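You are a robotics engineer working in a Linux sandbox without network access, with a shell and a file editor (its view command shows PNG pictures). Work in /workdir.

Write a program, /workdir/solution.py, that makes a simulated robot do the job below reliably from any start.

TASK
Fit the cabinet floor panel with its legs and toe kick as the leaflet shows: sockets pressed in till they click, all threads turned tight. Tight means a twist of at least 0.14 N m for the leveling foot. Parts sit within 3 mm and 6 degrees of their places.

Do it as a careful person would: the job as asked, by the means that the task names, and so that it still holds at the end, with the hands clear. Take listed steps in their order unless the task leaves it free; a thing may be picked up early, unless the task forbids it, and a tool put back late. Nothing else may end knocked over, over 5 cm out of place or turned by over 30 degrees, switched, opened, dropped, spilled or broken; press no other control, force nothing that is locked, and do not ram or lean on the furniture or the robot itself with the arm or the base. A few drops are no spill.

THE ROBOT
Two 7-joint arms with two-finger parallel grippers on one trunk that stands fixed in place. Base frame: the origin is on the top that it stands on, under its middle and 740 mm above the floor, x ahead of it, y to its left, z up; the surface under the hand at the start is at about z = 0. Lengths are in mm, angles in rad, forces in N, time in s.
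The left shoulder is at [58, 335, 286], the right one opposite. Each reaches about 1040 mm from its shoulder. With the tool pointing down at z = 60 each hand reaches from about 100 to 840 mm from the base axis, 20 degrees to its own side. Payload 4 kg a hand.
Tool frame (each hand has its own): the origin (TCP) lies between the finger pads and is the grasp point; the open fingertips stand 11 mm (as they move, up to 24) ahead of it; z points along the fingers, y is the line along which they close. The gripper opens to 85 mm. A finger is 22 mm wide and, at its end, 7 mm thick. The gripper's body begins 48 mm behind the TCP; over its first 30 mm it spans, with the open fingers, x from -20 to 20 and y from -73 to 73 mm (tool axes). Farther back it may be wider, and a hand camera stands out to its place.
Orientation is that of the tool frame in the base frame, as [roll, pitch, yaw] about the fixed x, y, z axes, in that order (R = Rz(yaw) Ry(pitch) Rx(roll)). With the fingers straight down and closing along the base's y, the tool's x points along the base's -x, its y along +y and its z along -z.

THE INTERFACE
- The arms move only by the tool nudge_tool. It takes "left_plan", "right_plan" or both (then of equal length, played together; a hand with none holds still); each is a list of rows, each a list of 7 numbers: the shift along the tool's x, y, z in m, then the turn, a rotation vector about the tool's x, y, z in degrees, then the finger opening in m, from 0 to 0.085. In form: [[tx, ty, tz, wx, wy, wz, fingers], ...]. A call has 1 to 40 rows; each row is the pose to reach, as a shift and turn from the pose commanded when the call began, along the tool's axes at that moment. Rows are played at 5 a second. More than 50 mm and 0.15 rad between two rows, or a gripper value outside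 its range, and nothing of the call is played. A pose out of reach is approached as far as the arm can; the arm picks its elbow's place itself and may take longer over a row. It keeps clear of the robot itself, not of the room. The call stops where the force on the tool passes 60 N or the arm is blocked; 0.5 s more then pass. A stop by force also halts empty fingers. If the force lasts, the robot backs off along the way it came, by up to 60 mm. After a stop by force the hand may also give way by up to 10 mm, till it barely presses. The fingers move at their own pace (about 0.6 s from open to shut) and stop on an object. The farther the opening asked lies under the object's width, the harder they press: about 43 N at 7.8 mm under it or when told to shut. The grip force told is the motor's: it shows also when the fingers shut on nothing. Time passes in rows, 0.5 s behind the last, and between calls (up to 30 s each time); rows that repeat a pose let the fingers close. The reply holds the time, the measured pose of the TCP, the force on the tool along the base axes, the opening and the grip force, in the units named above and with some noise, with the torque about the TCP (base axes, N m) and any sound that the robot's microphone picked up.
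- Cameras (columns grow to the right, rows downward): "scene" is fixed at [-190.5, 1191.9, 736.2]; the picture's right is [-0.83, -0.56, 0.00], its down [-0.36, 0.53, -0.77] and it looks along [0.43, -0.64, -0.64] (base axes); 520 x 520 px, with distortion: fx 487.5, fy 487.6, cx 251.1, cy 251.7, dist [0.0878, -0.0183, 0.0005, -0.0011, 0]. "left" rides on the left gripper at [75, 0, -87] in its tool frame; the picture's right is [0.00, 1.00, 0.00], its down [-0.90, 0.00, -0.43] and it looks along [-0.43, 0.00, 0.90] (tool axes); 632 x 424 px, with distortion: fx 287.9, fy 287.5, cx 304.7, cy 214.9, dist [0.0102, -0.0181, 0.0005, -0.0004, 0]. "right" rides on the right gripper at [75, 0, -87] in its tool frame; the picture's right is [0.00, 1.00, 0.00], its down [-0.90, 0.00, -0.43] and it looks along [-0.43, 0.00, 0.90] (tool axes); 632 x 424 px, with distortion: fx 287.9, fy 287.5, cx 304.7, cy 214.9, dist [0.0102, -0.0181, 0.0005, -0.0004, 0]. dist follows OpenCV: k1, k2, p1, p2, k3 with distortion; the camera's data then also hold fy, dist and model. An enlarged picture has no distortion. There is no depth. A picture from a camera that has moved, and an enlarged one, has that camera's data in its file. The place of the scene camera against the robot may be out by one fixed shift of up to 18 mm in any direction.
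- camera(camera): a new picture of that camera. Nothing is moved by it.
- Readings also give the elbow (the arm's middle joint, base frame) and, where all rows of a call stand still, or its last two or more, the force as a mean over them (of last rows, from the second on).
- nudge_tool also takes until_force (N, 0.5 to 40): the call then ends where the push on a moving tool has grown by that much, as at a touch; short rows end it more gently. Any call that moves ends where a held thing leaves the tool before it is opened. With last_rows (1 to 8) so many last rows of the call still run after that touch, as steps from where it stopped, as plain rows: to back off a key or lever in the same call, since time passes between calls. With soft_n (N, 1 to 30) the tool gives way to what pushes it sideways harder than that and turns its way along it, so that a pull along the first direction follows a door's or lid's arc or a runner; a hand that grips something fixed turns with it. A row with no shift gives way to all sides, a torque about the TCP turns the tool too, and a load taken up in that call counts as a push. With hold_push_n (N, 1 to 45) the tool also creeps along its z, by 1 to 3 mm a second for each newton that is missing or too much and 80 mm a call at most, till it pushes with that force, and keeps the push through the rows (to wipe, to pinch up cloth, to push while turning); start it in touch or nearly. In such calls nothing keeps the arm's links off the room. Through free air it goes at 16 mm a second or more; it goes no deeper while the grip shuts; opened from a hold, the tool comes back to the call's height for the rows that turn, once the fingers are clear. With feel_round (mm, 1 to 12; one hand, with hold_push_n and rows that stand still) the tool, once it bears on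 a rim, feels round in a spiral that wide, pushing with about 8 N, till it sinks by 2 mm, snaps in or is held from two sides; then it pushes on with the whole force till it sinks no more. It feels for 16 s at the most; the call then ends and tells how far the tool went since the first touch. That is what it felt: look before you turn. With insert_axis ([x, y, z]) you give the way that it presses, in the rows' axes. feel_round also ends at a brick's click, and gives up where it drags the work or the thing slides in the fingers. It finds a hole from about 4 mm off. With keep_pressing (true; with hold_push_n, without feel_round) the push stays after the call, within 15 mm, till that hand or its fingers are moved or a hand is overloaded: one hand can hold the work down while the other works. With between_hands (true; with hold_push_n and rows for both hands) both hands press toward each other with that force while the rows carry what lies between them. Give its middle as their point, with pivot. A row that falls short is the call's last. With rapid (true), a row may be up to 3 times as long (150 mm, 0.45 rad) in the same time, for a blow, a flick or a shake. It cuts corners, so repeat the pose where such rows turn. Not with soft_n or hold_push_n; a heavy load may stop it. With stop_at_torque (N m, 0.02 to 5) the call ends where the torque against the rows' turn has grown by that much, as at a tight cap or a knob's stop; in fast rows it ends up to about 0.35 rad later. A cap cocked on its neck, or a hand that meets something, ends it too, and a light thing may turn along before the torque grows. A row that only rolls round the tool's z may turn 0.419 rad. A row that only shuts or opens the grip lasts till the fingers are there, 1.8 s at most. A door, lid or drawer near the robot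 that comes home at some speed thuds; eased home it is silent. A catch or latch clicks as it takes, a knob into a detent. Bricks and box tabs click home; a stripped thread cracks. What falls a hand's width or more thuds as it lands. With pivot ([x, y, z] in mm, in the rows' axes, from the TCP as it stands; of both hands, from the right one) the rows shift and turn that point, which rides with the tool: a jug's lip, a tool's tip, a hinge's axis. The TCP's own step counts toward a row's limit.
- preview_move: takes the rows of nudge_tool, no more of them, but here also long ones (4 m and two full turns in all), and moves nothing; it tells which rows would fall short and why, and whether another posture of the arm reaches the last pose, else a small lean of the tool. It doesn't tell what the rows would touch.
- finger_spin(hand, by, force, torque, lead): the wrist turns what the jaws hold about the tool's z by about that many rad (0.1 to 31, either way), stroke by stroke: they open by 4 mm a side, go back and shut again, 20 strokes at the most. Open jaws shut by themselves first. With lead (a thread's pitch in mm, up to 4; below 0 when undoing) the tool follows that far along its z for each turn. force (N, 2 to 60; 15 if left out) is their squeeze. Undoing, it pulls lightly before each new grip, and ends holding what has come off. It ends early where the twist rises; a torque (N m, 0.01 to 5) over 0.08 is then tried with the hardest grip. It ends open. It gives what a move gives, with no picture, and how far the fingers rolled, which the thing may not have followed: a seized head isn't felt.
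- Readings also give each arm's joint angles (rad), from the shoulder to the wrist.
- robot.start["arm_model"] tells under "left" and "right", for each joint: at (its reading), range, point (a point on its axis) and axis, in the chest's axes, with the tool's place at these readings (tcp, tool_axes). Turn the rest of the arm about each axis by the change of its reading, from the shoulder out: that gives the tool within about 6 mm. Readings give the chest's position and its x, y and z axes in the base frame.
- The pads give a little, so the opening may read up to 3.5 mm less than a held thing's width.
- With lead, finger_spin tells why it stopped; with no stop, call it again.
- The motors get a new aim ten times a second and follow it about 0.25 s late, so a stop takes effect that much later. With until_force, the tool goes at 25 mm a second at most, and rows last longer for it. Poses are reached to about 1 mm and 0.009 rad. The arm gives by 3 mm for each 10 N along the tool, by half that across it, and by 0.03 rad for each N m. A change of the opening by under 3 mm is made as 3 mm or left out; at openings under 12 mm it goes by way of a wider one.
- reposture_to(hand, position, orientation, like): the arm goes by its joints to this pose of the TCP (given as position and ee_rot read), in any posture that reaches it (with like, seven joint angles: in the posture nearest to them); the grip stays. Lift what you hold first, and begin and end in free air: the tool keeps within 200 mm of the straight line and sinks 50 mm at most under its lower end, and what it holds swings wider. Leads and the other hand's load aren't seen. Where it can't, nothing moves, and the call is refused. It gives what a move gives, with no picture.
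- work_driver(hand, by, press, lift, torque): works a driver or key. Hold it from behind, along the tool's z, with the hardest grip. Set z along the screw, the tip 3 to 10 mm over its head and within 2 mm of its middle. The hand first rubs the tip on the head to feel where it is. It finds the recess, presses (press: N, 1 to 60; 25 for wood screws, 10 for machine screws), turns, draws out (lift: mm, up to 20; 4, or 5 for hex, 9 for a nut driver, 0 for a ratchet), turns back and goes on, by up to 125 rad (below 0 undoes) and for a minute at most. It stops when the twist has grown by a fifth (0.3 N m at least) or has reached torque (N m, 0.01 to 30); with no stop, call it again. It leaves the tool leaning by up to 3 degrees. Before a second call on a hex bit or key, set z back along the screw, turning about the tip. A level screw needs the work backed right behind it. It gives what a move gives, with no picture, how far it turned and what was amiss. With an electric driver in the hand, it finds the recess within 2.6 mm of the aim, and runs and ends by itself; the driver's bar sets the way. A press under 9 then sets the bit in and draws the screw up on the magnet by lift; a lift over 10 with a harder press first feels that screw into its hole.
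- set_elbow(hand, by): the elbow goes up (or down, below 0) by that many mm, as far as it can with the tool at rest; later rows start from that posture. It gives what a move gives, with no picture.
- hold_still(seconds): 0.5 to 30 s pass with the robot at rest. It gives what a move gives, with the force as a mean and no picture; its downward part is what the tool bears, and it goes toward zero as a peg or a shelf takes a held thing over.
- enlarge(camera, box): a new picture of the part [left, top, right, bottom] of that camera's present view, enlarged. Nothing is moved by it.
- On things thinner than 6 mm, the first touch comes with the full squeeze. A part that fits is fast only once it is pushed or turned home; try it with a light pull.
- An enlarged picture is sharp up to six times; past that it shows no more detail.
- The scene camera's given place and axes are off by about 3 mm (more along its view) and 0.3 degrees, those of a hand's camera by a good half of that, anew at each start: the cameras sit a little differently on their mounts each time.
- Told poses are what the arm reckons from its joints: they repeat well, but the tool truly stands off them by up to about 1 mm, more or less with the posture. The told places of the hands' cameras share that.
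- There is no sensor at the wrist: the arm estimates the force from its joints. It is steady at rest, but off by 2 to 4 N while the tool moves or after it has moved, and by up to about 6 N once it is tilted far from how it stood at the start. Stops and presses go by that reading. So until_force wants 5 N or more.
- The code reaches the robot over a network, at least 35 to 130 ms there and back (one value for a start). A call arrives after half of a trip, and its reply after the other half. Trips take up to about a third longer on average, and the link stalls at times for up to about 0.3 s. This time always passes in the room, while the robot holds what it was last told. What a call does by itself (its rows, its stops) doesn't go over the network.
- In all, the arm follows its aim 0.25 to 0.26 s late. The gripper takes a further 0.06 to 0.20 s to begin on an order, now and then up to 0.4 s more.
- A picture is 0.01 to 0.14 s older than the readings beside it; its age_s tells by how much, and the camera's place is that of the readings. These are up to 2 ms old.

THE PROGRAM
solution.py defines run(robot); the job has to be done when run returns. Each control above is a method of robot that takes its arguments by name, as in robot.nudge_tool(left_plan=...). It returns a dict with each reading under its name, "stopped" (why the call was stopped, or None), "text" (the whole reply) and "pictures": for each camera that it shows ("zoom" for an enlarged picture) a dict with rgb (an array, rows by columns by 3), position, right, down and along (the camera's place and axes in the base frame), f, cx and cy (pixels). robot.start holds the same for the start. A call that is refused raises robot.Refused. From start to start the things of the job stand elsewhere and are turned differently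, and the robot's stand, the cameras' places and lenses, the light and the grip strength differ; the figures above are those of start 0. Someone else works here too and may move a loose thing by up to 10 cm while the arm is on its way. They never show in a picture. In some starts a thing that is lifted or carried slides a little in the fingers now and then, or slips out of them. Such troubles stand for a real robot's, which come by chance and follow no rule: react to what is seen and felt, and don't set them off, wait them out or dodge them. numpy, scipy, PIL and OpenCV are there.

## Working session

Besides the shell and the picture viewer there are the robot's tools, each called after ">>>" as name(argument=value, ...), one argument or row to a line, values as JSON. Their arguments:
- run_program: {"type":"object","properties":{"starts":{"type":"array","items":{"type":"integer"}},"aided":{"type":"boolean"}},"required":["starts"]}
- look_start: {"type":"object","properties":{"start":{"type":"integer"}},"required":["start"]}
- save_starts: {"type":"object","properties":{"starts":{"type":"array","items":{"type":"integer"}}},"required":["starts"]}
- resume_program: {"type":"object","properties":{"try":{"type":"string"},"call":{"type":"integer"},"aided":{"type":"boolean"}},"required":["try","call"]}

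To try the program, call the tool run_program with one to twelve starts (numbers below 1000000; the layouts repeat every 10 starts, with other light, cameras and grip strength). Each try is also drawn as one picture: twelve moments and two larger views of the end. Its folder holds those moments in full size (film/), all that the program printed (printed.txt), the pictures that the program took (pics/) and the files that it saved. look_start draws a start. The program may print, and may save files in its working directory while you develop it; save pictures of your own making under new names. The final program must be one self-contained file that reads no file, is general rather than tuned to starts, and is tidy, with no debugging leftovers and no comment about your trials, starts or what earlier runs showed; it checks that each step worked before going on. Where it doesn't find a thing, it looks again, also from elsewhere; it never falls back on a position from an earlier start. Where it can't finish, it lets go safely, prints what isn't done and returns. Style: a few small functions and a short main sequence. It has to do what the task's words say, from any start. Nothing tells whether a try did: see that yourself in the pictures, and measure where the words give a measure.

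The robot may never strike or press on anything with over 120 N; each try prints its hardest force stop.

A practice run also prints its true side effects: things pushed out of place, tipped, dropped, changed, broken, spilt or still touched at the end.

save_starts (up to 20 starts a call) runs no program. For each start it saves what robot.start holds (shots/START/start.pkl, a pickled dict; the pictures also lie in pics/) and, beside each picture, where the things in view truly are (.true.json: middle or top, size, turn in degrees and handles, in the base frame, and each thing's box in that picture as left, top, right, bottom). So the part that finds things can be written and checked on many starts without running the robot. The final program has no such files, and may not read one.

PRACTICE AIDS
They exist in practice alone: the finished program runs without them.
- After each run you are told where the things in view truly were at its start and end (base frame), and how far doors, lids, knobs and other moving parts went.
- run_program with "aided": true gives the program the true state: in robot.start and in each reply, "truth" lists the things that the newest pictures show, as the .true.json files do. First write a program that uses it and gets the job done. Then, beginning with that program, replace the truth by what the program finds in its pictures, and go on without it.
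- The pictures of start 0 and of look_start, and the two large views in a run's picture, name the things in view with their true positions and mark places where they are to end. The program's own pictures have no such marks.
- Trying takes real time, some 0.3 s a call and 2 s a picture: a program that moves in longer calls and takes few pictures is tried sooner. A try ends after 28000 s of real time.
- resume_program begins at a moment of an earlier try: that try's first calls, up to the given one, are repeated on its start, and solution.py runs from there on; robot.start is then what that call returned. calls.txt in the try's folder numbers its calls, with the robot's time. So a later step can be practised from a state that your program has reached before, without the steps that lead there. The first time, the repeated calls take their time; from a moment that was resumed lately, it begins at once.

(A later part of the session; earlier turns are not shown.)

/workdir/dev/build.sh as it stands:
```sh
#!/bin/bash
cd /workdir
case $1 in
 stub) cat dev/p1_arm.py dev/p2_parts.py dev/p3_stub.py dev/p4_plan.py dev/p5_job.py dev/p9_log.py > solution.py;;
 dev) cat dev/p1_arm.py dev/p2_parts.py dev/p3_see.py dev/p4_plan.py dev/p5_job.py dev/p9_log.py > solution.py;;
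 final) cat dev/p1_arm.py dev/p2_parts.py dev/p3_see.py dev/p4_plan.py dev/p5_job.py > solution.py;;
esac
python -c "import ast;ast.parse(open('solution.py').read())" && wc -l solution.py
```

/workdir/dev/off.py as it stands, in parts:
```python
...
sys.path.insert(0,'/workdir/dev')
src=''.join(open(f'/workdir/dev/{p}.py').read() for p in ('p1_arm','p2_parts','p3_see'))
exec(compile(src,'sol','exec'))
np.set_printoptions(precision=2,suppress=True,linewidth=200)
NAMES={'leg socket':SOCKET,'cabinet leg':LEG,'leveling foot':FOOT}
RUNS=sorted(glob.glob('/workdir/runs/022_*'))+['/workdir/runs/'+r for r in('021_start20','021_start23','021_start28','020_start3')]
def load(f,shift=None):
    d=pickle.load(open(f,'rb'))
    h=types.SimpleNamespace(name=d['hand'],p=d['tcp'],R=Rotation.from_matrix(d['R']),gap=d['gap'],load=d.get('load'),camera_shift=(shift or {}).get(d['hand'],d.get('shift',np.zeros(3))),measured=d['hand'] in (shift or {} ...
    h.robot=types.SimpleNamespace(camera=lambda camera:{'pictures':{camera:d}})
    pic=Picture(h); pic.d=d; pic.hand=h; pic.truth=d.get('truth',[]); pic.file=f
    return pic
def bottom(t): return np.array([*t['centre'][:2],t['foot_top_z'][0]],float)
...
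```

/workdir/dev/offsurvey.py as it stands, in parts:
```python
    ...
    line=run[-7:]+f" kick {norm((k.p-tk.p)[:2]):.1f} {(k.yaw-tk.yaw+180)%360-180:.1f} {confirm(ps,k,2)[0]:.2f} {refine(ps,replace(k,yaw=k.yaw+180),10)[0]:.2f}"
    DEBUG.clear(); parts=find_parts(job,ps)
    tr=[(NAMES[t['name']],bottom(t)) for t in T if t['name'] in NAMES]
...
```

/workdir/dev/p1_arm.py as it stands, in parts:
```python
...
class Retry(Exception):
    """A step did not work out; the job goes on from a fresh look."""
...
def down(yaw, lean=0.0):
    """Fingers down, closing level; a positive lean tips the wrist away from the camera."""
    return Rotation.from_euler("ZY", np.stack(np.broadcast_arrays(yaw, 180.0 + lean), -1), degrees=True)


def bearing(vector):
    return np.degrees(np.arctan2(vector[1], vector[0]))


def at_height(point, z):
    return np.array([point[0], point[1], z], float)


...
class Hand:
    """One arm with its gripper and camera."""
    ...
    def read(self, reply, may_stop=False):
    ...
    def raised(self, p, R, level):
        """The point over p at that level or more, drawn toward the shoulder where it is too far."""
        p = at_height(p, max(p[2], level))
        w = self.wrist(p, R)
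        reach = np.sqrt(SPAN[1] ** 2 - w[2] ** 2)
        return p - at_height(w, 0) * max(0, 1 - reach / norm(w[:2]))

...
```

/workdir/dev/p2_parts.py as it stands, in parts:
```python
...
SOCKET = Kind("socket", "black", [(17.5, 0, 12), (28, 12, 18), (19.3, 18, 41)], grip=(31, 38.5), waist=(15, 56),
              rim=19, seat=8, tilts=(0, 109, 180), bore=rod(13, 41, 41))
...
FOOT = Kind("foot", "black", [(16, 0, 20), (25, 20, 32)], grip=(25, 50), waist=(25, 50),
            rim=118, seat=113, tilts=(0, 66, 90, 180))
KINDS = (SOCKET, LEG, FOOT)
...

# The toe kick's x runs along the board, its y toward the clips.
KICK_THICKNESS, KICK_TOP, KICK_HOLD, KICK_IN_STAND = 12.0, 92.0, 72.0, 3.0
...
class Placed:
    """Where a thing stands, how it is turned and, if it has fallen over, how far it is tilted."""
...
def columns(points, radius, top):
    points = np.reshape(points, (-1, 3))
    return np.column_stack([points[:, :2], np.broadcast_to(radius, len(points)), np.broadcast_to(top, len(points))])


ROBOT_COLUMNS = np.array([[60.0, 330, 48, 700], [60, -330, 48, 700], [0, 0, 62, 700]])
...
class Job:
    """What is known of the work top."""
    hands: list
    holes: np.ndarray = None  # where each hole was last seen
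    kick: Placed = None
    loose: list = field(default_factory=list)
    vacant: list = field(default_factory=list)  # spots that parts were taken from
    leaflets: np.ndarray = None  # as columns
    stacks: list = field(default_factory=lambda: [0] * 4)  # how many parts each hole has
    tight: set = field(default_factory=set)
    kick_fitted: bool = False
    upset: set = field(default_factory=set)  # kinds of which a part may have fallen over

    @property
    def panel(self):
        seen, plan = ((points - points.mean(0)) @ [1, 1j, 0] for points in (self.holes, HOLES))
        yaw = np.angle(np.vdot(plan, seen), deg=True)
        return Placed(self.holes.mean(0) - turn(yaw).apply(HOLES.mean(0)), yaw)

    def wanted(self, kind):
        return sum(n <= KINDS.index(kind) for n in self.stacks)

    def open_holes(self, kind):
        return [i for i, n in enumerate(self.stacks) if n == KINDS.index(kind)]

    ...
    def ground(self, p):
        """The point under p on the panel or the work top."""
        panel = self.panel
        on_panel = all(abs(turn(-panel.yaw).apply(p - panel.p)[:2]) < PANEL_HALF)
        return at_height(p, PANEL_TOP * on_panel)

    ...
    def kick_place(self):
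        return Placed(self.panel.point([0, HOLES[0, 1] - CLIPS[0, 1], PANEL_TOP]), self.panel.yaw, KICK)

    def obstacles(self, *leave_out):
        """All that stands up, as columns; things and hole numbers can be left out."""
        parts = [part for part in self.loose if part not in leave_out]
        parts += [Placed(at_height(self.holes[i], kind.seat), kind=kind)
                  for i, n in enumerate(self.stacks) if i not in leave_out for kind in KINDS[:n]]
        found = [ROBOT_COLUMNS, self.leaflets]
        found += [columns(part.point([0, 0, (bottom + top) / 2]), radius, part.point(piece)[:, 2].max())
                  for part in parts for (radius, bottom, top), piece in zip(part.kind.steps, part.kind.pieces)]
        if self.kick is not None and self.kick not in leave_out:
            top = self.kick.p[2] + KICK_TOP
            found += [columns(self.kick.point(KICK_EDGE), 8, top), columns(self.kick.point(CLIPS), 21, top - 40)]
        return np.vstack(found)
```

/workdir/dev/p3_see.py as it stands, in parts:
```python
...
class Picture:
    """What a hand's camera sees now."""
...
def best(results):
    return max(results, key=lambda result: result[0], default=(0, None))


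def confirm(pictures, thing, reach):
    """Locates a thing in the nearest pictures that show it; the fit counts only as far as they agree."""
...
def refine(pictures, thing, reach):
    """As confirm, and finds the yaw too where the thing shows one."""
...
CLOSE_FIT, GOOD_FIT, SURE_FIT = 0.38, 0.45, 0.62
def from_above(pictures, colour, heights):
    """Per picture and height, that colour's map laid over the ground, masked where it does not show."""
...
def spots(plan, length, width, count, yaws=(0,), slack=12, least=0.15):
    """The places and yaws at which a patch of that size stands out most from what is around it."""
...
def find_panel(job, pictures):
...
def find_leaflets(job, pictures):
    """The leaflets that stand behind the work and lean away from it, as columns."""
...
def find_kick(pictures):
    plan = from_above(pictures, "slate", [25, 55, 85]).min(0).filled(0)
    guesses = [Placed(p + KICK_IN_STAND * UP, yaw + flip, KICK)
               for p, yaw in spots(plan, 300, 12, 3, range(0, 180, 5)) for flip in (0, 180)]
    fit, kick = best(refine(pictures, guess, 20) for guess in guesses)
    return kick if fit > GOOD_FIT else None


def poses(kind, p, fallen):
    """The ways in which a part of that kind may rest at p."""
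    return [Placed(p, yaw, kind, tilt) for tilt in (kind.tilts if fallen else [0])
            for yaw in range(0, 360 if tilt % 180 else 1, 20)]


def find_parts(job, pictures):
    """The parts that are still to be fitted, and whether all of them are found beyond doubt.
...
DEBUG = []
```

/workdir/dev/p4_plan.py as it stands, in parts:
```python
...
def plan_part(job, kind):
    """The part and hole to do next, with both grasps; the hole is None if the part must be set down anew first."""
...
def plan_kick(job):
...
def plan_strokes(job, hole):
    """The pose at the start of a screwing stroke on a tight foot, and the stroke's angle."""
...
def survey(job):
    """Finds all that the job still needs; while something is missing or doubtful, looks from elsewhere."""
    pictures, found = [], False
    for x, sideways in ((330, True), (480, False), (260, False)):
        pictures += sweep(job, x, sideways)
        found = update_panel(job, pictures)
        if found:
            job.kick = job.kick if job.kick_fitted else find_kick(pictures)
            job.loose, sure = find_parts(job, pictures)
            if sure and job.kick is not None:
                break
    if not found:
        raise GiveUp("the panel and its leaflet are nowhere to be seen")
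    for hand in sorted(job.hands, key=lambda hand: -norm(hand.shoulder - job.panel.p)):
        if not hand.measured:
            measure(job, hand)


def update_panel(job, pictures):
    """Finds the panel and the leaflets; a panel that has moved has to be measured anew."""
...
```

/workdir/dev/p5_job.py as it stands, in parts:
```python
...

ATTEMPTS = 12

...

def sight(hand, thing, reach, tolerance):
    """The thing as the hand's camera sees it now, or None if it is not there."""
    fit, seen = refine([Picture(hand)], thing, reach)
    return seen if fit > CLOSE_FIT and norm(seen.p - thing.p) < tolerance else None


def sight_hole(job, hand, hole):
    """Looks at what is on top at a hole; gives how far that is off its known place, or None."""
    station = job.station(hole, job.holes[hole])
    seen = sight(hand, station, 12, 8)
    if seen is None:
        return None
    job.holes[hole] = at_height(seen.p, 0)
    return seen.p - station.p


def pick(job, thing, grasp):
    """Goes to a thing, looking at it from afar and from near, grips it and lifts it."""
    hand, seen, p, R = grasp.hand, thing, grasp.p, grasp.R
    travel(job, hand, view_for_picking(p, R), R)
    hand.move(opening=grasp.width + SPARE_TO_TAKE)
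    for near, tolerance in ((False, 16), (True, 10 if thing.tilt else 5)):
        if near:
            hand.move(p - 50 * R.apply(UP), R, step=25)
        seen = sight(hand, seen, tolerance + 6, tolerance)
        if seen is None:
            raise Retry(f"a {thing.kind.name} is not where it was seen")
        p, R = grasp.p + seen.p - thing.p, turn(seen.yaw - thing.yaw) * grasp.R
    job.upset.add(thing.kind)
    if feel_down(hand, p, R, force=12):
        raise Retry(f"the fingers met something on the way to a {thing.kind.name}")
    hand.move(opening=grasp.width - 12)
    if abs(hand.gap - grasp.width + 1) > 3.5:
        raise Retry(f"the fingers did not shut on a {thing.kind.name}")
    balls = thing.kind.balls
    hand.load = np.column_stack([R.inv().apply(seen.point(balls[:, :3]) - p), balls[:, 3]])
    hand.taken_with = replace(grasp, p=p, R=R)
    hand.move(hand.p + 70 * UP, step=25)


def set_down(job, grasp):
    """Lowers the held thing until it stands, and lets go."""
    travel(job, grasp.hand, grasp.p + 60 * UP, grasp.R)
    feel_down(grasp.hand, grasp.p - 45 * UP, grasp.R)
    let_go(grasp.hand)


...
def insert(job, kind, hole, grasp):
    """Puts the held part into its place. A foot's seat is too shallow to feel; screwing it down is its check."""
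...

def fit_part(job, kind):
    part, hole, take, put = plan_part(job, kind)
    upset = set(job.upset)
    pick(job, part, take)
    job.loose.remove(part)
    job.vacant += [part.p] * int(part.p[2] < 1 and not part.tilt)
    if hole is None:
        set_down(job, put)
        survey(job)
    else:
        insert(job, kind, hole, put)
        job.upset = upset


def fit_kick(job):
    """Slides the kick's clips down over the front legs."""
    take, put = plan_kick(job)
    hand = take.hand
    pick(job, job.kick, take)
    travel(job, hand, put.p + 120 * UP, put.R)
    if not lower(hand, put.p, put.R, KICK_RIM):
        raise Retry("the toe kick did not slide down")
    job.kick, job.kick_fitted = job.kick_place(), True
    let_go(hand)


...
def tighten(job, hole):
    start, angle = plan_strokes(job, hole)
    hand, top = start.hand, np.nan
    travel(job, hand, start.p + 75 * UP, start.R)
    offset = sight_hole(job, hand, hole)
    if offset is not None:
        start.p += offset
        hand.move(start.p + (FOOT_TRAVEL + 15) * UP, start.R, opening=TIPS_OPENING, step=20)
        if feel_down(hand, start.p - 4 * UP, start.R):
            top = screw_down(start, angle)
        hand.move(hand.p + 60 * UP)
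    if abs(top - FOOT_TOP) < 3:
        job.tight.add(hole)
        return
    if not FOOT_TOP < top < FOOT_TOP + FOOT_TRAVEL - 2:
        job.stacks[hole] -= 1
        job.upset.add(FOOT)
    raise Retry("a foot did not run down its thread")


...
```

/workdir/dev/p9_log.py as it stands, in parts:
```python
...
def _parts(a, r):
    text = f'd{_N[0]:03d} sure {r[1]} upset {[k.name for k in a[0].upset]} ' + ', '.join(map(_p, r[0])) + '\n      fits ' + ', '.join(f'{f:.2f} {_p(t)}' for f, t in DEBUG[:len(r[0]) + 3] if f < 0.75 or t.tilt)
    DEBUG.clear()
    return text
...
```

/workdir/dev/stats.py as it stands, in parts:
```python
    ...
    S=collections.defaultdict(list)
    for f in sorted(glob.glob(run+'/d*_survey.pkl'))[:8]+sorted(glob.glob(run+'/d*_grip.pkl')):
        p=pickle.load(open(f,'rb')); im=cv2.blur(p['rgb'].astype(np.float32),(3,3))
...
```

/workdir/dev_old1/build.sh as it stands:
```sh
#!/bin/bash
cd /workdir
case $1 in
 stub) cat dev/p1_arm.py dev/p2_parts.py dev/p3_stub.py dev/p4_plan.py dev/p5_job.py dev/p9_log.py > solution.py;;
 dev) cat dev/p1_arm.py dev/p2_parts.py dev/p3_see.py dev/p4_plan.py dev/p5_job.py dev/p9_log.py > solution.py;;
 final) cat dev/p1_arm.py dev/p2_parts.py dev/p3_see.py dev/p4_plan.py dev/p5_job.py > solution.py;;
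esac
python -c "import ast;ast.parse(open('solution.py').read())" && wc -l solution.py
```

```bash
cd /workdir/dev && cat > /tmp/l.py <<'E'
exec(open('/workdir/dev/off.py').read())
SH=pickle.load(open('/tmp/sh.pkl','rb'))
def one(run,sl=slice(0,8)):
    ps=[load(f,SH[run]) for f in sorted(glob.glob(run+'/d*_survey.pkl'))[sl]]
    T={(t['name'],tuple(t['centre'])):t for p in ps for t in p.truth}.values()
    job=Job([]); job.holes=find_panel(job,ps); job.leaflets=find_leaflets(job,ps); job.upset=set(KINDS)
    t0=time.time(); DEBUG.clear(); parts,sure=find_parts(job,ps)
    tr=[(NAMES[t['name']],bottom(t),t['tilt']) for t in T if t['name'] in NAMES]
    line=f'{run[-7:]} {sure} {time.time()-t0:.0f}s'
    for f,q in DEBUG[:15]:
        k,p,tilt=min(tr,key=lambda t:norm(t[1]-q.p))
        if norm(p-q.p)>25: line+=f' | false {q.kind.name} {q.tilt} {f:.2f}'
        elif q.tilt or tilt or k is not q.kind: line+=f' | {k.name} {tilt} as {q.kind.name} {q.tilt} {f:.2f} vs {confirm(ps,Placed(p,kind=k),10)[0]:.2f}'
    print(line,flush=True)
for run in RUNS[:10:2]+RUNS[10:11]: one(run)
one(RUNS[1],slice(8,16))
E
python /tmp/l.py
```

```text
start30 False 10s | foot 0 as foot 180 0.93 vs 0.92 | foot 0 as foot 180 0.92 vs 0.91 | foot 0 as foot 180 0.90 vs 0.89 | false foot 66 0.59 | false leg 90 0.58 | false leg 90 0.54
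start32 False 8s | false foot 66 0.50 | false foot 66 0.50 | false leg 90 0.49
start34 True 8s | false foot 66 0.56 | false foot 66 0.49 | false foot 66 0.48
start36 True 7s | foot 0 as foot 180 0.84 vs 0.80 | false foot 90 0.53 | false foot 66 0.53 | false leg 90 0.51
start38 True 10s | foot 0 as foot 180 0.93 vs 0.91 | false leg 90 0.54 | false leg 90 0.54 | false leg 90 0.53
start20 False 8s | foot 0 as foot 180 0.93 vs 0.92 | false foot 66 0.59 | false leg 90 0.58 | false leg 90 0.55
start31 False 7s | foot 0 as foot 180 0.92 vs 0.92 | foot 0 as foot 180 0.91 vs 0.90 | socket 109 as socket 109 0.87 vs 0.69 | false foot 90 0.54 | false foot 66 0.52 | false socket 109 0.51
```

```bash
cd /workdir/dev && python - <<'E'
s=open('/workdir/dev/p3_see.py').read()
old=s[s.index('def poses(kind'):]
new='''def recognise(pictures, kinds, p, fallen):
    """The part that fits best at p; one that has fallen over has to fit clearly better than a standing one."""
    found = [confirm(pictures, Placed(p, yaw, kind, tilt), 25) for kind in kinds
             for tilt in (kind.tilts if fallen else [0]) for yaw in range(0, 360 if tilt % 180 else 1, 20)]
    return best((fit - 0.07 * bool(part.tilt), part) for fit, part in found)


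def find_parts(job, pictures, untouched):
    """The parts that are still to be fitted, and whether all of them are found beyond doubt.

    After the first look, any but the untouched ones may have been dropped: on their side, or into their place.
    """
    taken, results = np.vstack([job.leaflets, ROBOT_COLUMNS, columns(job.holes, 25, 0)]), []
    for colour, heights, size in (("black", [15, 28], 40), ("grey", [25, 50, 80], 20)):
        kinds = [kind for kind in KINDS if kind.colour == colour and job.wanted(kind)]
        for p, _ in spots(from_above(pictures, colour, heights).mean(0).filled(0), size, size, 40):
            if (norm(taken[:, :2] - p[:2], axis=1) - taken[:, 2]).min() > 10:
                fallen = untouched is not None and all(part.tilt or norm(part.p - p) > 25 for part in untouched)
                results.append(recognise(pictures, kinds, job.ground(p), fallen))
    if untouched is not None:
        results += [confirm(pictures, Placed(at_height(job.holes[i], kind.seat), kind=kind), 5)
                    for kind in KINDS for i in job.open_holes(kind)]
    parts, doubts = [], sum(map(job.wanted, KINDS))
    for fit, part in sorted(results, key=lambda result: -result[0]):
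        DEBUG.append((fit, part))
        if (fit > GOOD_FIT and sum(other.kind is part.kind for other in parts) < job.wanted(part.kind)
                and all(norm((part.p - other.p)[:2]) > 28 for other in parts)):
            parts.append(refine(pictures, part, 5)[1])
            doubts -= int(fit > SURE_FIT)
    return parts, not doubts
DEBUG = []
'''
s=s.replace(old,new)
open('/workdir/dev/p3_see.py','w').write(s)

s=open('/workdir/dev/p2_parts.py').read()
s=s.replace('''    upset: set = field(default_factory=set)  # kinds of which a part may have fallen over
''','')
s=s.replace("    loose: list = field(default_factory=list)\n","    loose: list = None\n")
s=s.replace("parts = [part for part in self.loose if part not in leave_out]","parts = [part for part in self.loose or [] if part not in leave_out]")
open('/workdir/dev/p2_parts.py','w').write(s)
E
cat > /tmp/l.py <<'E'
exec(open('/workdir/dev/off.py').read())
import collections
SH=pickle.load(open('/tmp/sh.pkl','rb'))
E=collections.defaultdict(list)
for run in RUNS:
    for f in sorted(glob.glob(run+'/d*_grip.pkl')):
        p=load(f,SH[run]); h=p.hand
        c=[t for t in p.truth if t['name'] in NAMES or t['name']=='toe kick']
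        t=min(c,key=lambda t:norm(h.R.inv().apply(bottom(t)+[0,0,30]-h.p)[:2]))
        if t['name'] in('toe kick','cabinet leg'): continue
        th=Placed(bottom(t),kind=NAMES[t['name']])
        E[th.kind.name+(' near' if h.p[2]-th.p[2]<170 else ' far')].append([confirm([p],th,12)[0],confirm([p],replace(th,tilt=180),15)[0]])
for k in E:
    a=np.array(E[k]); print(k,a.min(0),a.max(0),np.percentile(a[:,0]-a[:,1],[0,5,50,100]))
E
python /tmp/l.py
```

```text
socket far [0.81 0.46] [0.93 0.68] [0.21 0.23 0.29 0.41]
socket near [0.8  0.42] [0.93 0.63] [0.25 0.28 0.36 0.43]
foot far [0.89 0.67] [0.94 0.79] [0.11 0.14 0.2  0.25]
foot near [0.74 0.57] [0.94 0.7 ] [0.17 0.21 0.24 0.3 ]
```

```bash
cd /workdir/dev && python - <<'E'
s=open('/workdir/dev/p3_see.py').read()
old=s[s.index('def recognise('):]
new='''def recognise(pictures, kinds, p, fallen):
    """The part that fits best at p; one that has fallen over has to fit clearly better than a standing one."""
    found = [confirm(pictures, Placed(p, yaw, kind, tilt), 25) for kind in kinds
             for tilt in (kind.tilts if fallen else [0]) for yaw in range(0, 360 if tilt % 180 else 1, 20)]
    return best((fit - 0.07 * bool(part.tilt), part) for fit, part in found)


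def upside_down(picture, thing):
    """From high up, a socket or foot looks much the same either way up; this tells from near."""
    if thing.kind not in (SOCKET, FOOT) or thing.tilt:
        return False
    upright, flipped = (confirm([picture], replace(thing, tilt=tilt), 18)[0] for tilt in (0, 180))
    return flipped > max(upright, SURE_FIT)


def find_parts(job, pictures, untouched):
    """The parts that are still to be fitted, and whether all of them are found beyond doubt.

    After the first look, any but the untouched ones may have been dropped: on their side, or into their place.
    """
    taken, results = np.vstack([job.leaflets, ROBOT_COLUMNS, columns(job.holes, 25, 0)]), []
    for colour, heights, size in (("black", [15, 28], 40), ("grey", [25, 50, 80], 20)):
        kinds = [kind for kind in KINDS if kind.colour == colour and job.wanted(kind)]
        for p, _ in spots(from_above(pictures, colour, heights).mean(0).filled(0), size, size, 40):
            known = [part for part in untouched or [] if part.kind in kinds and norm(part.p - job.ground(p)) < 25]
            if known:
                results.append(confirm(pictures, known[0], 25))
            elif (norm(taken[:, :2] - p[:2], axis=1) - taken[:, 2]).min() > 10:
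                results.append(recognise(pictures, kinds, job.ground(p), untouched is not None))
    if untouched is not None:
        results += [confirm(pictures, Placed(at_height(job.holes[i], kind.seat), kind=kind), 5)
                    for kind in KINDS for i in job.open_holes(kind)]
    parts, doubts = [], sum(map(job.wanted, KINDS))
    for fit, part in sorted(results, key=lambda result: -result[0]):
        DEBUG.append((fit, part))
        if (fit > GOOD_FIT and sum(other.kind is part.kind for other in parts) < job.wanted(part.kind)
                and all(norm((part.p - other.p)[:2]) > 28 for other in parts)):
            parts.append(refine(pictures, part, 5)[1])
            doubts -= int(fit > SURE_FIT)
    return parts, not doubts
DEBUG = []
'''
s=s.replace(old,new)
open('/workdir/dev/p3_see.py','w').write(s)

s=open('/workdir/dev/p4_plan.py').read()
s=s.replace("pictures, found = [], False\n","pictures, untouched = [], job.loose\n")
s=s.replace("find_parts(job, pictures)","find_parts(job, pictures, untouched)")
open('/workdir/dev/p4_plan.py','w').write(s)

s=open('/workdir/dev/p5_job.py').read()
s=s.replace('''def sight(hand, thing, reach, tolerance):
    """The thing as the hand's camera sees it now, or None if it is not there."""
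    fit, seen = refine([Picture(hand)], thing, reach)
''','''def sight(picture, thing, tolerance):
    """The thing as a close picture shows it, or None if it is not there."""
    fit, seen = refine([picture], thing, tolerance + 5)
''')
s=s.replace("seen = sight(hand, station, 12, 8)","seen = sight(Picture(hand), station, 8)")
s=s.replace('''        seen = sight(hand, seen, tolerance + 6, tolerance)
''','''        picture = Picture(hand)
        if upside_down(picture, seen):
            job.loose.append(replace(thing, tilt=180))
            raise Retry(f"a {thing.kind.name} is upside down")
        seen = sight(picture, seen, tolerance)
''')
s=s.replace("    job.upset.add(thing.kind)\n","")
old=s[s.index('def fit_part('):s.index('def fit_kick(')]
new='''def fit_part(job, kind):
    part, hole, take, put = plan_part(job, kind)
    job.loose.remove(part)
    pick(job, part, take)
    job.vacant += [part.p] * int(part.p[2] < 1 and not part.tilt)
    if hole is None:
        set_down(job, put)
        raise Retry(f"a {kind.name} was set down to be gripped anew")
    insert(job, kind, hole, put)


'''
s=s.replace(old,new)
s=s.replace("        job.upset.add(FOOT)\n","")
s=s.replace("ATTEMPTS = 12","ATTEMPTS = 15")
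open('/workdir/dev/p5_job.py','w').write(s)
s=open('/workdir/dev/p9_log.py').read()
s=s.replace("upset {[k.name for k in a[0].upset]} ","")
open('/workdir/dev/p9_log.py','w').write(s)
E
sed -i 's/parts=find_parts(job,ps)/parts,sure=find_parts(job,ps,None)/' offsurvey.py
cat > offplan.py <<'E'
import sys; sys.path.insert(0,'/workdir/dev')
exec(open('/workdir/dev/off.py').read().replace("'p3_see')","'p3_see','p4_plan','p5_job')"))
_g = lambda g: f'{g.hand.name[0]} {bearing(g.R.apply([0, 1, 0])) - 90:.0f}/{g.lean} c{g.cost:.0f}'
def setup(s):
    import copy,os
    c=f'/tmp/job{s}.pkl'
    class R: start=pickle.load(open(f'/workdir/shots/{s}/start.pkl','rb'))
    job=Job([Hand(R,'right'),Hand(R,'left')])
    ps=[load(f) for f in sorted(glob.glob(RUNS[s]+'/d*_survey.pkl'))[:8]]
    update_panel(job,ps); job.kick=find_kick(ps); job.loose,sure=find_parts(job,ps,None)
    for h in job.hands: h.measured=norm((h.raised(job.panel.p, down(0), 240) - job.panel.p)[:2]) < 170
    return job
if __name__=='__main__':
  for s in range(10):
    job=setup(s); t0=time.time(); line=f'== {s} '
    def use(h):
        for o in job.hands: o.parked = o is not h
    for kind in KINDS:
        if kind is FOOT:
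            a,b=plan_kick(job); line+=f'\n  kick {_g(a)} > {_g(b)}'; job.kick=job.kick_place(); job.kick_fitted=True; use(a.hand)
        line+=f'\n  {kind.name:6s}'
        for i in range(4):
            part,hole,a,b=plan_part(job,kind); use(a.hand); job.loose.remove(part)
            line+=f' | {_g(a)} > {hole} {_g(b)}'
            if hole is None: line+=' RELAY'; hole=job.open_holes(kind)[0]
            job.stacks[hole]+=1
            if kind is FOOT: g,ang=plan_strokes(job,hole); line+=f' ~{_g(g)}'; use(g.hand)
    print(line,f'{time.time()-t0:.0f}s',flush=True)
E
python offplan.py
```

```text
== 0 
  socket | l -90/0 c0 > 3 l -165/0 c0 | l -120/0 c3 > 0 l -120/0 c3 | l -120/0 c5 > 2 l -120/0 c3 | l -45/-24 c25 > 1 l -150/-24 c10
  leg    | l -210/0 c0 > 2 l -135/0 c0 | l -195/0 c0 > 3 l -165/0 c0 | l -15/0 c5 > 0 l -105/0 c0 | l -180/-16 c6 > 1 l -150/-16 c6
  kick l -0/0 c12 > l -88/0 c0
  foot   | l -30/0 c1 > 3 l -165/0 c0 ~l -79/0 c2 | l -180/0 c1 > 2 l -135/0 c0 ~l -51/0 c2 | l -195/0 c0 > 0 l -180/0 c2 ~l -32/0 c2 | l -210/-16 c6 > 1 l -180/-16 c7 ~l -88/-8 c8 4s
== 1 
  socket | l -150/0 c0 > 3 l -225/0 c0 | l -180/0 c0 > 1 l -240/0 c0 | l -120/0 c1 > 2 l -255/0 c1 | l -135/-24 c10 > 0 l -240/-24 c10
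  leg    | r -165/0 c2 > 3 r -135/0 c2 | r -240/0 c2 > 0 r -120/0 c2 | r -120/-8 c3 > 1 r -120/-8 c3 | l -255/0 c6 > 2 l -210/0 c2
  kick l -180/0 c0 > l 88/0 c1
  foot   | l -255/0 c0 > 0 l -180/0 c1 ~l -130/0 c2 | l -240/0 c2 > 3 l -225/0 c0 ~l -144/0 c2 | l 15/0 c8 > 2 l -195/0 c0 ~l -120/0 c2 | l -225/-8 c3 > 1 l -180/-8 c5 ~l -158/0 c2 6s
== 2 
  socket | l -165/0 c0 > 0 l -255/0 c0 | l -165/0 c0 > 2 l -255/0 c1 | l -135/0 c1 > 1 l -225/0 c0 | r -195/-8 c13 > 3 r -150/-8 c5
  leg    | r -195/0 c0 > 0 r -120/0 c0 | r -105/0 c0 > 1 r -135/0 c0 | l -255/0 c4 > 2 l -210/0 c2 | l 15/0 c6 > 3 l -240/0 c1
  kick l -180/0 c3 > l 89/0 c0
  foot   | r -165/0 c2 > 3 r -150/0 c2 ~r -67/0 c2 | r -180/0 c0 > 0 r -180/0 c2 ~r -34/0 c2 | r -120/0 c1 > 1 r -180/0 c1 ~r -51/0 c2 | l -225/0 c8 > 2 l -210/0 c2 ~l -135/0 c2 6s
== 3 
  socket | l -180/0 c0 > 2 l -240/0 c0 | l -225/0 c1 > 1 l -240/0 c0 | l -150/-8 c4 > 0 l -225/-8 c3 | r -180/-8 c13 > 3 r -120/-8 c6
  leg    | r -165/0 c0 > 1 r -135/0 c0 | r -165/0 c0 > 0 r -120/0 c0 | r -135/0 c0 > 3 r -150/0 c0 | l -255/0 c4 > 2 l -210/0 c2
  kick l -180/0 c0 > l -268/0 c0
  foot   | r -180/0 c2 > 3 r -150/0 c2 ~r -71/0 c2 | r -45/0 c2 > 0 r -180/0 c2 ~r -40/0 c2 | r -210/-8 c3 > 1 r -180/-8 c4 ~r -60/0 c2 | l -255/0 c6 > 2 l -210/0 c2 ~l -133/0 c2 6s
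== 4 
  socket | l -180/0 c0 > 0 l -225/0 c0 | l -120/0 c1 > 2 l -225/0 c0 | l -225/0 c1 > 1 l -240/0 c0 | r -15/0 c4 > 3 r -135/0 c2
  leg    | r -180/0 c0 > 3 r -150/0 c0 | l 45/0 c3 > 2 l -210/0 c2 | l -240/0 c1 > 1 l -240/0 c1 | l -180/-8 c10 > 0 l -225/-8 c3
  kick l -180/0 c0 > l -263/0 c0
  foot   | r -180/0 c2 > 3 r -150/0 c2 ~r -73/0 c2 | r -225/0 c0 > 1 r -165/0 c2 ~r -64/0 c2 | r -180/0 c0 > 0 r -165/0 c3 ~r -40/0 c2 | l -255/0 c6 > 2 l -210/0 c2 ~l -136/0 c2 6s
== 5 
  socket | l -180/0 c0 > 2 l -225/0 c0 | l -225/0 c0 > 0 l -240/0 c0 | l -165/0 c0 > 1 l -240/0 c0 | r -180/-8 c13 > 3 r -135/-8 c5
  leg    | r -165/0 c0 > 3 r -150/0 c0 | r -210/0 c0 > 0 r -120/0 c0 | r -180/-8 c3 > 1 r -150/-8 c3 | r -195/-16 c6 > 2 r -30/-16 c9
  kick l -180/0 c2 > l -270/0 c2
  foot   | l 45/0 c1 > 2 l -225/0 c0 ~l -139/0 c2 | r -195/0 c2 > 3 r -150/0 c2 ~r -75/0 c2 | r -165/0 c0 > 1 r -180/0 c1 ~r -63/0 c2 | l 15/0 c4 > 0 l -180/0 c3 ~l -153/0 c2 6s
== 6 
  socket | l -135/0 c0 > 3 l -210/0 c0 | l -135/0 c0 > 1 l -240/0 c0 | l -90/0 c1 > 2 l -255/0 c2 | l 60/-16 c11 > 0 l -240/-16 c7
  leg    | l -240/0 c0 > 1 l -225/0 c0 | l -240/0 c0 > 2 l -225/0 c1 | l -225/0 c1 > 3 l -210/0 c0 | r -120/0 c3 > 0 r -105/0 c7
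  kick l -180/-8 c6 > l 89/-8 c5
  foot   | l -255/0 c0 > 3 l -210/0 c0 ~l -135/0 c2 | l -255/0 c0 > 2 l -180/0 c0 ~l -105/0 c2 | l -195/-16 c8 > 0 l -180/-16 c7 ~l -107/0 c2 | r 90/-8 c10 > 1 r -180/-8 c7 ~r -36/0 c2 5s
== 7 
  socket | l -135/0 c0 > 1 l -240/0 c0 | l -120/-8 c3 > 3 l -225/-8 c3 | l -60/-8 c7 > 2 l -210/-8 c3 | l -105/-16 c6 > 0 l -210/-16 c6
  leg    | l -255/0 c0 > 3 l -225/0 c0 | l -225/0 c0 > 2 l -195/0 c0 | r -150/0 c2 > 1 r -120/0 c2 | l -210/-16 c9 > 0 l -195/-16 c8
  kick l -180/0 c0 > l -269/0 c1
  foot   | l -255/0 c0 > 2 l -195/0 c0 ~l -110/0 c2 | l -225/0 c1 > 0 l -180/0 c1 ~l -117/0 c2 | l -255/0 c7 > 3 l -225/0 c0 ~l -138/0 c2 | l -255/-8 c8 > 1 l -180/-8 c4 ~l -154/0 c2 5s
== 8 
  socket | l -120/0 c2 > 3 l -195/0 c0 | l -135/0 c4 > 2 l -150/0 c0 | l -120/-8 c4 > 0 l -210/-8 c4 | l -105/-16 c6 > 1 l -210/-16 c6
  leg    | l -225/0 c0 > 0 l -135/0 c0 | l -225/0 c0 > 2 l -150/0 c0 | l -225/0 c4 > 3 l -195/0 c0 | l 90/-16 c14 > 1 l -195/-16 c6
  kick l -180/-24 c11 > l -93/-24 c18
  foot   | l -240/0 c0 > 3 l -195/0 c0 ~l -111/0 c2 | l -240/0 c0 > 2 l -150/0 c0 ~l -76/0 c2 | l 90/0 c1 > 0 l -180/0 c2 ~l -60/0 c2 | r -60/0 c2 > 1 r -180/0 c9 ~r -26/0 c7 4s
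== 9 
  socket | l -195/0 c0 > 0 l -240/0 c0 | l -135/0 c2 > 2 l -225/0 c0 | r -195/0 c10 > 1 r -135/0 c2 | r -195/-8 c21 > 3 r -120/-8 c3
  leg    | r -165/0 c0 > 0 r -120/0 c0 | r -150/0 c0 > 3 r -150/0 c0 | r -195/-8 c5 > 1 r -135/-8 c3 | l -165/0 c7 > 2 l -210/0 c2
  kick l -180/0 c0 > l 87/0 c0
  foot   | l 90/0 c5 > 2 l -210/0 c0 ~l -133/0 c2 | r -165/0 c2 > 0 r -180/0 c4 ~r -40/0 c2 | r -195/-8 c3 > 1 r -180/-8 c4 ~r -59/0 c2 | r -255/-8 c7 > 3 r -150/-8 c3 ~r -72/0 c2 5s
```

```bash
cd /workdir/dev && ./build.sh dev
```

```text
1105 solution.py
```

>>> run_program(
  starts=[40,43],
  aided=true,
)

```text
start 40: the program ran to its end; ended at 1035 s after 509 calls; force stops 0; side effects: none; picture: runs/023_start40/film.png
truly, at the start (base frame, mm): cabinet floor panel middle [256.0, 536.0, 10.0], turned -88.0 degrees; cabinet leg middle [394.0, 165.0, 47.0], turned -41.0 degrees; cabinet leg middle [424.0, 575.0, 47.0], turned 86.0 degrees; cabinet leg middle [340.0, 286.0, 47.0], turned -98.0 degrees; cabinet leg middle [254.0, 306.0, 47.0], turned 91.0 degrees; toe kick middle [300.0, 749.0, 52.0], turned 0.0 degrees; leg socket middle [40.0, 790.0, 21.0], turned -139.0 degrees; leveling foot middle [52.0, 605.0, 16.0], turned 13.0 degrees; leg socket middle [229.0, 904.0, 21.0], turned 117.0 degrees; leveling foot middle [426.0, 247.0, 16.0], turned -131.0 degrees; leg socket middle [328.0, 919.0, 21.0], turned -34.0 degrees; leveling foot middle [218.0, 210.0, 16.0], turned 117.0 degrees; leg socket middle [543.0, 790.0, 21.0], turned -108.0 degrees; leveling foot middle [531.0, 202.0, 16.0], turned -32.0 degrees; leaflet middle [554.0, 520.0, 133.0], turned -90.0 degrees; wall tile middle [405.0, 67.0, 5.0], turned -89.0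 degrees
truly, at the end (base frame, mm): cabinet floor panel middle [257.0, 536.0, 10.0], turned -88.0 degrees; cabinet leg middle [329.0, 644.0, 72.0], turned 85.0 degrees; cabinet leg middle [188.0, 639.0, 72.0], turned 24.0 degrees; cabinet leg middle [336.0, 434.0, 72.0], turned 177.0 degrees; cabinet leg middle [195.0, 429.0, 72.0], turned 82.0 degrees; toe kick middle [178.0, 533.0, 65.0], turned -88.0 degrees; leg socket middle [329.0, 643.0, 29.0], turned -168.0 degrees; leveling foot middle [336.0, 434.0, 115.0], turned 138.0 degrees; leg socket middle [336.0, 433.0, 29.0], turned 72.0 degrees; leveling foot middle [329.0, 644.0, 115.0], turned 61.0 degrees; leg socket middle [188.0, 639.0, 29.0], turned -35.0 degrees; leveling foot middle [197.0, 428.0, 116.0], turned 107.0 degrees; leg socket middle [194.0, 429.0, 29.0], turned 147.0 degrees; leveling foot middle [188.0, 639.0, 115.0], turned 32.0 degrees
Done.

start 43: the program ran to its end; ended at 992 s after 469 calls; force stops 0; side effects: none; picture: runs/023_start43/film.png
truly, at the start (base frame, mm): cabinet floor panel middle [364.0, -22.0, 10.0], turned -89.0 degrees; cabinet leg middle [453.0, -227.0, 47.0], turned 119.0 degrees; cabinet leg middle [371.0, -223.0, 47.0], turned -89.0 degrees; cabinet leg middle [541.0, -335.0, 47.0], turned -61.0 degrees; cabinet leg middle [202.0, -213.0, 47.0], turned -81.0 degrees; toe kick middle [350.0, 199.0, 52.0], turned 0.0 degrees; leg socket middle [280.0, 283.0, 21.0], turned 103.0 degrees; leveling foot middle [156.0, 10.0, 16.0], turned -127.0 degrees; leg socket middle [387.0, 312.0, 21.0], turned -177.0 degrees; leveling foot middle [268.0, -271.0, 16.0], turned -94.0 degrees; leg socket middle [168.0, 335.0, 21.0], turned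 -147.0 degrees; leveling foot middle [314.0, -348.0, 16.0], turned 84.0 degrees; leg socket middle [572.0, 312.0, 21.0], turned -94.0 degrees; leveling foot middle [390.0, -349.0, 16.0], turned -103.0 degrees; leaflet middle [604.0, -30.0, 133.0], turned -90.0 degrees; wall tile middle [455.0, -483.0, 5.0], turned -89.0 degrees
truly, at the end (base frame, mm): cabinet floor panel middle [367.0, -23.0, 10.0], turned -89.0 degrees; cabinet leg middle [445.0, -127.0, 72.0], turned 153.0 degrees; cabinet leg middle [302.0, -128.0, 72.0], turned -17.0 degrees; cabinet leg middle [300.0, 81.0, 72.0], turned 25.0 degrees; cabinet leg middle [443.0, 83.0, 72.0], turned 10.0 degrees; toe kick middle [288.0, -24.0, 65.0], turned -89.0 degrees; leg socket middle [442.0, 83.0, 29.0], turned 14.0 degrees; leveling foot middle [300.0, 81.0, 115.0], turned 33.0 degrees; leg socket middle [300.0, 81.0, 29.0], turned 121.0 degrees; leveling foot middle [443.0, 83.0, 115.0], turned -2.0 degrees; leg socket middle [444.0, -127.0, 29.0], turned -72.0 degrees; leveling foot middle [302.0, -128.0, 115.0], turned 156.0 degrees; leg socket middle [302.0, -129.0, 29.0], turned -108.0 degrees; leveling foot middle [445.0, -127.0, 115.0], turned -26.0 degrees; teal box middle [140.0, 700.0, 2.0], turned -90.0 degrees; teal box left side middle [140.0, 821.0, 2.0], turned to 0.0 degrees (shut 90.0, open 0.0)
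truly, parts that move: teal box front wall turns from 90 (shut) to 0 (open) degrees: -0 at the start, -0 to -0 on the way, -0 at the end; teal box right lid wing turns from 90 (shut) to 0 (open) degrees: 0 at the start, 0 to 0 on the way, 0 at the end; teal box lid turns from 90 (shut) to 0 (open) degrees: 0 at the start, 0 to 0 on the way, 0 at the end; teal box left lid wing turns from 90 (shut) to 0 (open) degrees: 0 at the start, 0 to 0 on the way, 0 at the end; teal box back wall turns from 90 (shut) to 0 (open) degrees: -0 at the start, -0 to -0 on the way, -0 at the end; teal box right side turns from 90 (shut) to 0 (open) degrees: 0 at the start, 0 to 0 on the way, 0 at the end; teal box left side turns from 90 (shut) to 0 (open) degrees: 0 at the start, 0 to 0 on the way, 0 at the end
Done.
```

```bash
cd /workdir/runs; cat 023_start40/log.txt | cut -c1-330
```

```text
[54] find_kick toe kick[300.2 725.8   3. ] yaw 0.0 tilt 0.0
[54] find_parts d008 sure False foot[216.6 211.6  -0. ], socket[229.8 904.6  -0. ], foot[ 51.5 606.2   0. ], socket[327.7 919.6  -0. ], socket[ 40.8 791.5  -0. ], foot[423.8 248.1   0. ], socket[541.4 790.5  -0. ], foot[527.6 202.8   0. ], leg[393.6 166.2   0. ], leg[338.5 285.8   0. ], leg[252.8 304.5   0. ], leg[424.4 574.5   
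      fits 0.72 leg[338.5 285.9   0. ], 0.71 leg[253.1 305.9   0. ], 0.60 leg[424.4 574.4   0. ], 0.54 foot[ 715.7 -157.8    0. ], 0.49 leg[ 356.9 -510.6    0. ], 0.48 leg[715.9 910.9   0. ]
[88] find_kick toe kick[300.2 725.8   3. ] yaw 0.0 tilt 0.0
[88] find_parts d016 sure True foot[ 51.5 606.2   0. ], foot[425.8 248.    0. ], foot[216.6 211.6   0. ], foot[530.2 202.4   0. ], socket[230.2 904.7  -0. ], socket[328.4 919.6  -0. ], socket[ 40.8 791.5  -0. ], socket[542.4 790.2   0. ], leg[392.3 165.3   0. ], leg[338.9 286.3   0. ], leg[425.1 574.4   0. ], leg[253.3 305.7   0
      fits 0.54 foot[ 715.7 -157.8    0. ], 0.48 leg[715.9 910.9   0. ], 0.47 leg[ 510.8 1093.1    0. ]
[88] measure right False [0. 0. 0.] panel [257.3 535.2   0. ] -88.4
[106] measure left True [-1.3  0.4  0.6] panel [256.3 535.8   0. ] -88.3
[106] plan_part socket[230.2 904.7  -0. ] left yaw -120 lean 0 cost 3.3 -> 3 [335.4 433.2  51. ] left yaw -165 lean 0 cost 0.0
[113] refine d019 0.93 socket[230.6 904.1  -0. ] moved [ 0.4 -0.6]
[115] refine d020 0.93 socket[230.9 904.1  -0. ] moved [ 0.3 -0. ]
[124] refine d021 0.89 hole[335.8 433.2  19. ] moved [0.4 0. ]
[128] lower True off [1.2 0.2 1.5]
[134] plan_part socket[ 40.8 791.5  -0. ] left yaw -90 lean 0 cost 0.0 -> 2 [329.2 643.1  51. ] left yaw -120 lean 0 cost 3.7
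[140] refine d022 0.92 socket[ 41.5 790.7  -0. ] moved [ 0.7 -0.8]
[142] refine d023 0.93 socket[ 41.9 790.3  -0. ] moved [ 0.4 -0.4]
[152] refine d024 0.90 hole[329.7 643.   19. ] moved [ 0.5 -0. ]
[156] lower True off [-0.3 -0.   1.8]
[162] plan_part socket[328.4 919.6  -0. ] left yaw -120 lean 0 cost 5.1 -> 0 [187.2 638.8  51. ] left yaw -120 lean 0 cost 2.9
[167] refine d025 0.93 socket[328.8 919.1  -0. ] moved [ 0.5 -0.5]
[169] refine d026 0.93 socket[329.3 919.3  -0. ] moved [0.5 0.2]
[179] refine d027 0.92 hole[188.2 638.9  19. ] moved [1.  0.1]
[183] lower True off [0.4 1.  1.1]
[189] plan_part socket[542.4 790.2   0. ] left yaw -45 lean -24 cost 26.2 -> 1 [197.7 431.4  52.6] left yaw -150 lean -24 cost 9.6
[196] refine d028 0.84 socket[542.  790.6   0. ] moved [-0.4  0.3]
[198] refine d029 0.81 socket[541.7 791.5   0. ] moved [-0.2  0.9]
[211] refine d030 0.89 hole[194.  428.1  19. ] moved [ 0.5 -0.8]
[220] lower True off [3.1 2.4 1.5]
[226] plan_part leg[392.3 165.3   0. ] left yaw -210 lean 0 cost 0.0 -> 2 [329.7 643.  100. ] left yaw -135 lean 0 cost 0.0
[232] refine d031 0.81 leg[393.3 163.9   0. ] moved [ 1.  -1.4]
[234] refine d032 0.81 leg[393.4 163.5   0. ] moved [ 0.1 -0.4]
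[244] refine d033 0.84 socket[330.2 643.    8. ] moved [ 0.6 -0.1]
[248] lower True off [-0.2 -0.5  2.6]
[250] plan_part leg[338.9 286.3   0. ] left yaw -195 lean 0 cost 0.0 -> 3 [335.8 433.2 100. ] left yaw -165 lean 0 cost 0.0
[256] refine d034 0.85 leg[339.7 285.    0. ] moved [ 0.8 -1.3]
[258] refine d035 0.81 leg[339.8 284.7   0. ] moved [ 0.1 -0.2]
[266] refine d036 0.88 socket[336.2 432.8   8. ] moved [ 0.4 -0.3]
[270] lower True off [ 0.1 -0.1  0.2]
[272] plan_part leg[425.1 574.4   0. ] left yaw -15 lean 0 cost 6.4 -> 0 [188.2 638.9 100. ] left yaw -120 lean 0 cost 0.0
[282] refine d037 0.67 leg[424.2 574.4   0. ] moved [-1. -0.]
[284] refine d038 0.63 leg[425.6 573.9   0. ] moved [ 1.5 -0.5]
[299] refine d039 0.88 socket[188.3 638.6   8. ] moved [ 0.  -0.4]
[306] lower True off [-1.1 -1.6  0.6]
[308] plan_part leg[253.3 305.7   0. ] left yaw -180 lean -16 cost 6.4 -> 1 [196.8 429.8  99.5] left yaw -150 lean -16 cost 6.4
[314] refine d040 0.78 leg[254.2 304.8   0. ] moved [ 0.9 -0.9]
[316] refine d041 0.76 leg[254.8 304.6   0. ] moved [ 0.6 -0.2]
[324] refine d042 0.89 socket[194.4 428.7   8. ] moved [0.5 0.6]
[328] lower True off [ 0.3 -0.2  1.1]
[330] plan_kick left yaw 0 lean -8 cost 11.0 -> left yaw -88 lean -8 cost 3.3
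[339] refine d043 0.60 toe kick[300.7 725.3   3. ] yaw 0.5 tilt 0.0 moved [ 0.5 -0.5]
[341] refine d044 0.62 toe kick[300.5 725.3   3. ] yaw 0.0 tilt 0.0 moved [-0.2 -0. ]
[359] lower True off [-0.2  0.5 -2.7]
[361] plan_part foot[ 51.5 606.2   0. ] left yaw -45 lean 0 cost 0.7 -> 3 [336.2 432.8 150. ] left yaw -165 lean 0 cost 0.0
[366] refine d045 0.92 foot[ 53.  605.8   0. ] moved [ 1.5 -0.4]
[367] refine d046 0.92 foot[ 52.5 606.3   0. ] moved [-0.5  0.4]
[378] refine d047 0.88 leg[336.9 432.1  25. ] moved [ 0.7 -0.7]
[382] lower True off [-0.2  0.2  1.3]
[384] plan_strokes left yaw -80 lean 0 cost 1.9 160
[389] refine d048 0.84 foot[336.  433.4 113. ] moved [-0.9  1.3]
[520] screw_down top 131.7
[521] thread (320.0, [113.0, 145.0], 0, 0) -> (321.0, [99.0, 131.0], 0, 0)
[521] plan_part foot[425.8 248.    0. ] left yaw 90 lean 0 cost 1.8 -> 2 [330.2 643.  150. ] left yaw -135 lean 0 cost 0.0
[526] refine d049 0.93 foot[425.2 246.7   0. ] moved [-0.6 -1.3]
[528] refine d050 0.93 foot[424.8 246.    0. ] moved [-0.4 -0.7]
[539] refine d051 0.88 leg[331.2 642.8  25. ] moved [ 1.  -0.1]
[543] lower True off [-0.2  0.3  0.9]
[544] plan_strokes left yaw -51 lean 0 cost 1.9 160
[550] refine d052 0.86 foot[329.5 643.7 113. ] moved [-1.7  0.9]
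[670] screw_down top 131.4
[671] thread (335.0, [113.0, 145.0], 0, 0) -> (335.0, [99.0, 131.0], 0, 0)
[671] plan_part foot[530.2 202.4   0. ] left yaw -195 lean 0 cost 0.0 -> 0 [188.3 638.6 150. ] left yaw -180 lean 0 cost 2.1
[679] refine d053 0.94 foot[530.  201.2   0. ] moved [-0.2 -1.2]
[681] refine d054 0.93 foot[530.7 200.8   0. ] moved [ 0.7 -0.5]
[693] refine d055 0.92 leg[189.3 638.4  25. ] moved [ 1.  -0.2]
[714] lower False off [0.2 0.5 4.9]
[717] plan_strokes left yaw -33 lean 0 cost 1.9 160
[725] refine d056 0.77 foot[187.4 639.8 113. ] moved [-1.9  1.4]
[846] screw_down top 131.5
[847] thread (7.0, [113.0, 145.0], 0, 0) -> (8.0, [99.0, 131.0], 0, 0)
[847] plan_part foot[216.6 211.6   0. ] left yaw -210 lean -16 cost 6.4 -> 1 [197.7 428.7 149.5] left yaw -180 lean -16 cost 7.1
[854] refine d057 0.92 foot[218.  209.6   0. ] moved [ 1.3 -2. ]
[856] refine d058 0.92 foot[218.  209.4   0. ] moved [ 0.1 -0.2]
[865] refine d059 0.68 leg[193.7 428.4  25. ] moved [-0.7 -0.3]
[869] lower True off [0.  0.4 0.3]
[870] plan_strokes left yaw -89 lean -8 cost 8.5 110
[874] refine d060 0.70 foot[194.4 430.  113. ] moved [0.7 1.6]
[1029] screw_down top 130.8
[1030] thread (26.0, [113.0, 145.0], 0, 0) -> (25.0, [98.0, 133.0], 2, 2)
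```

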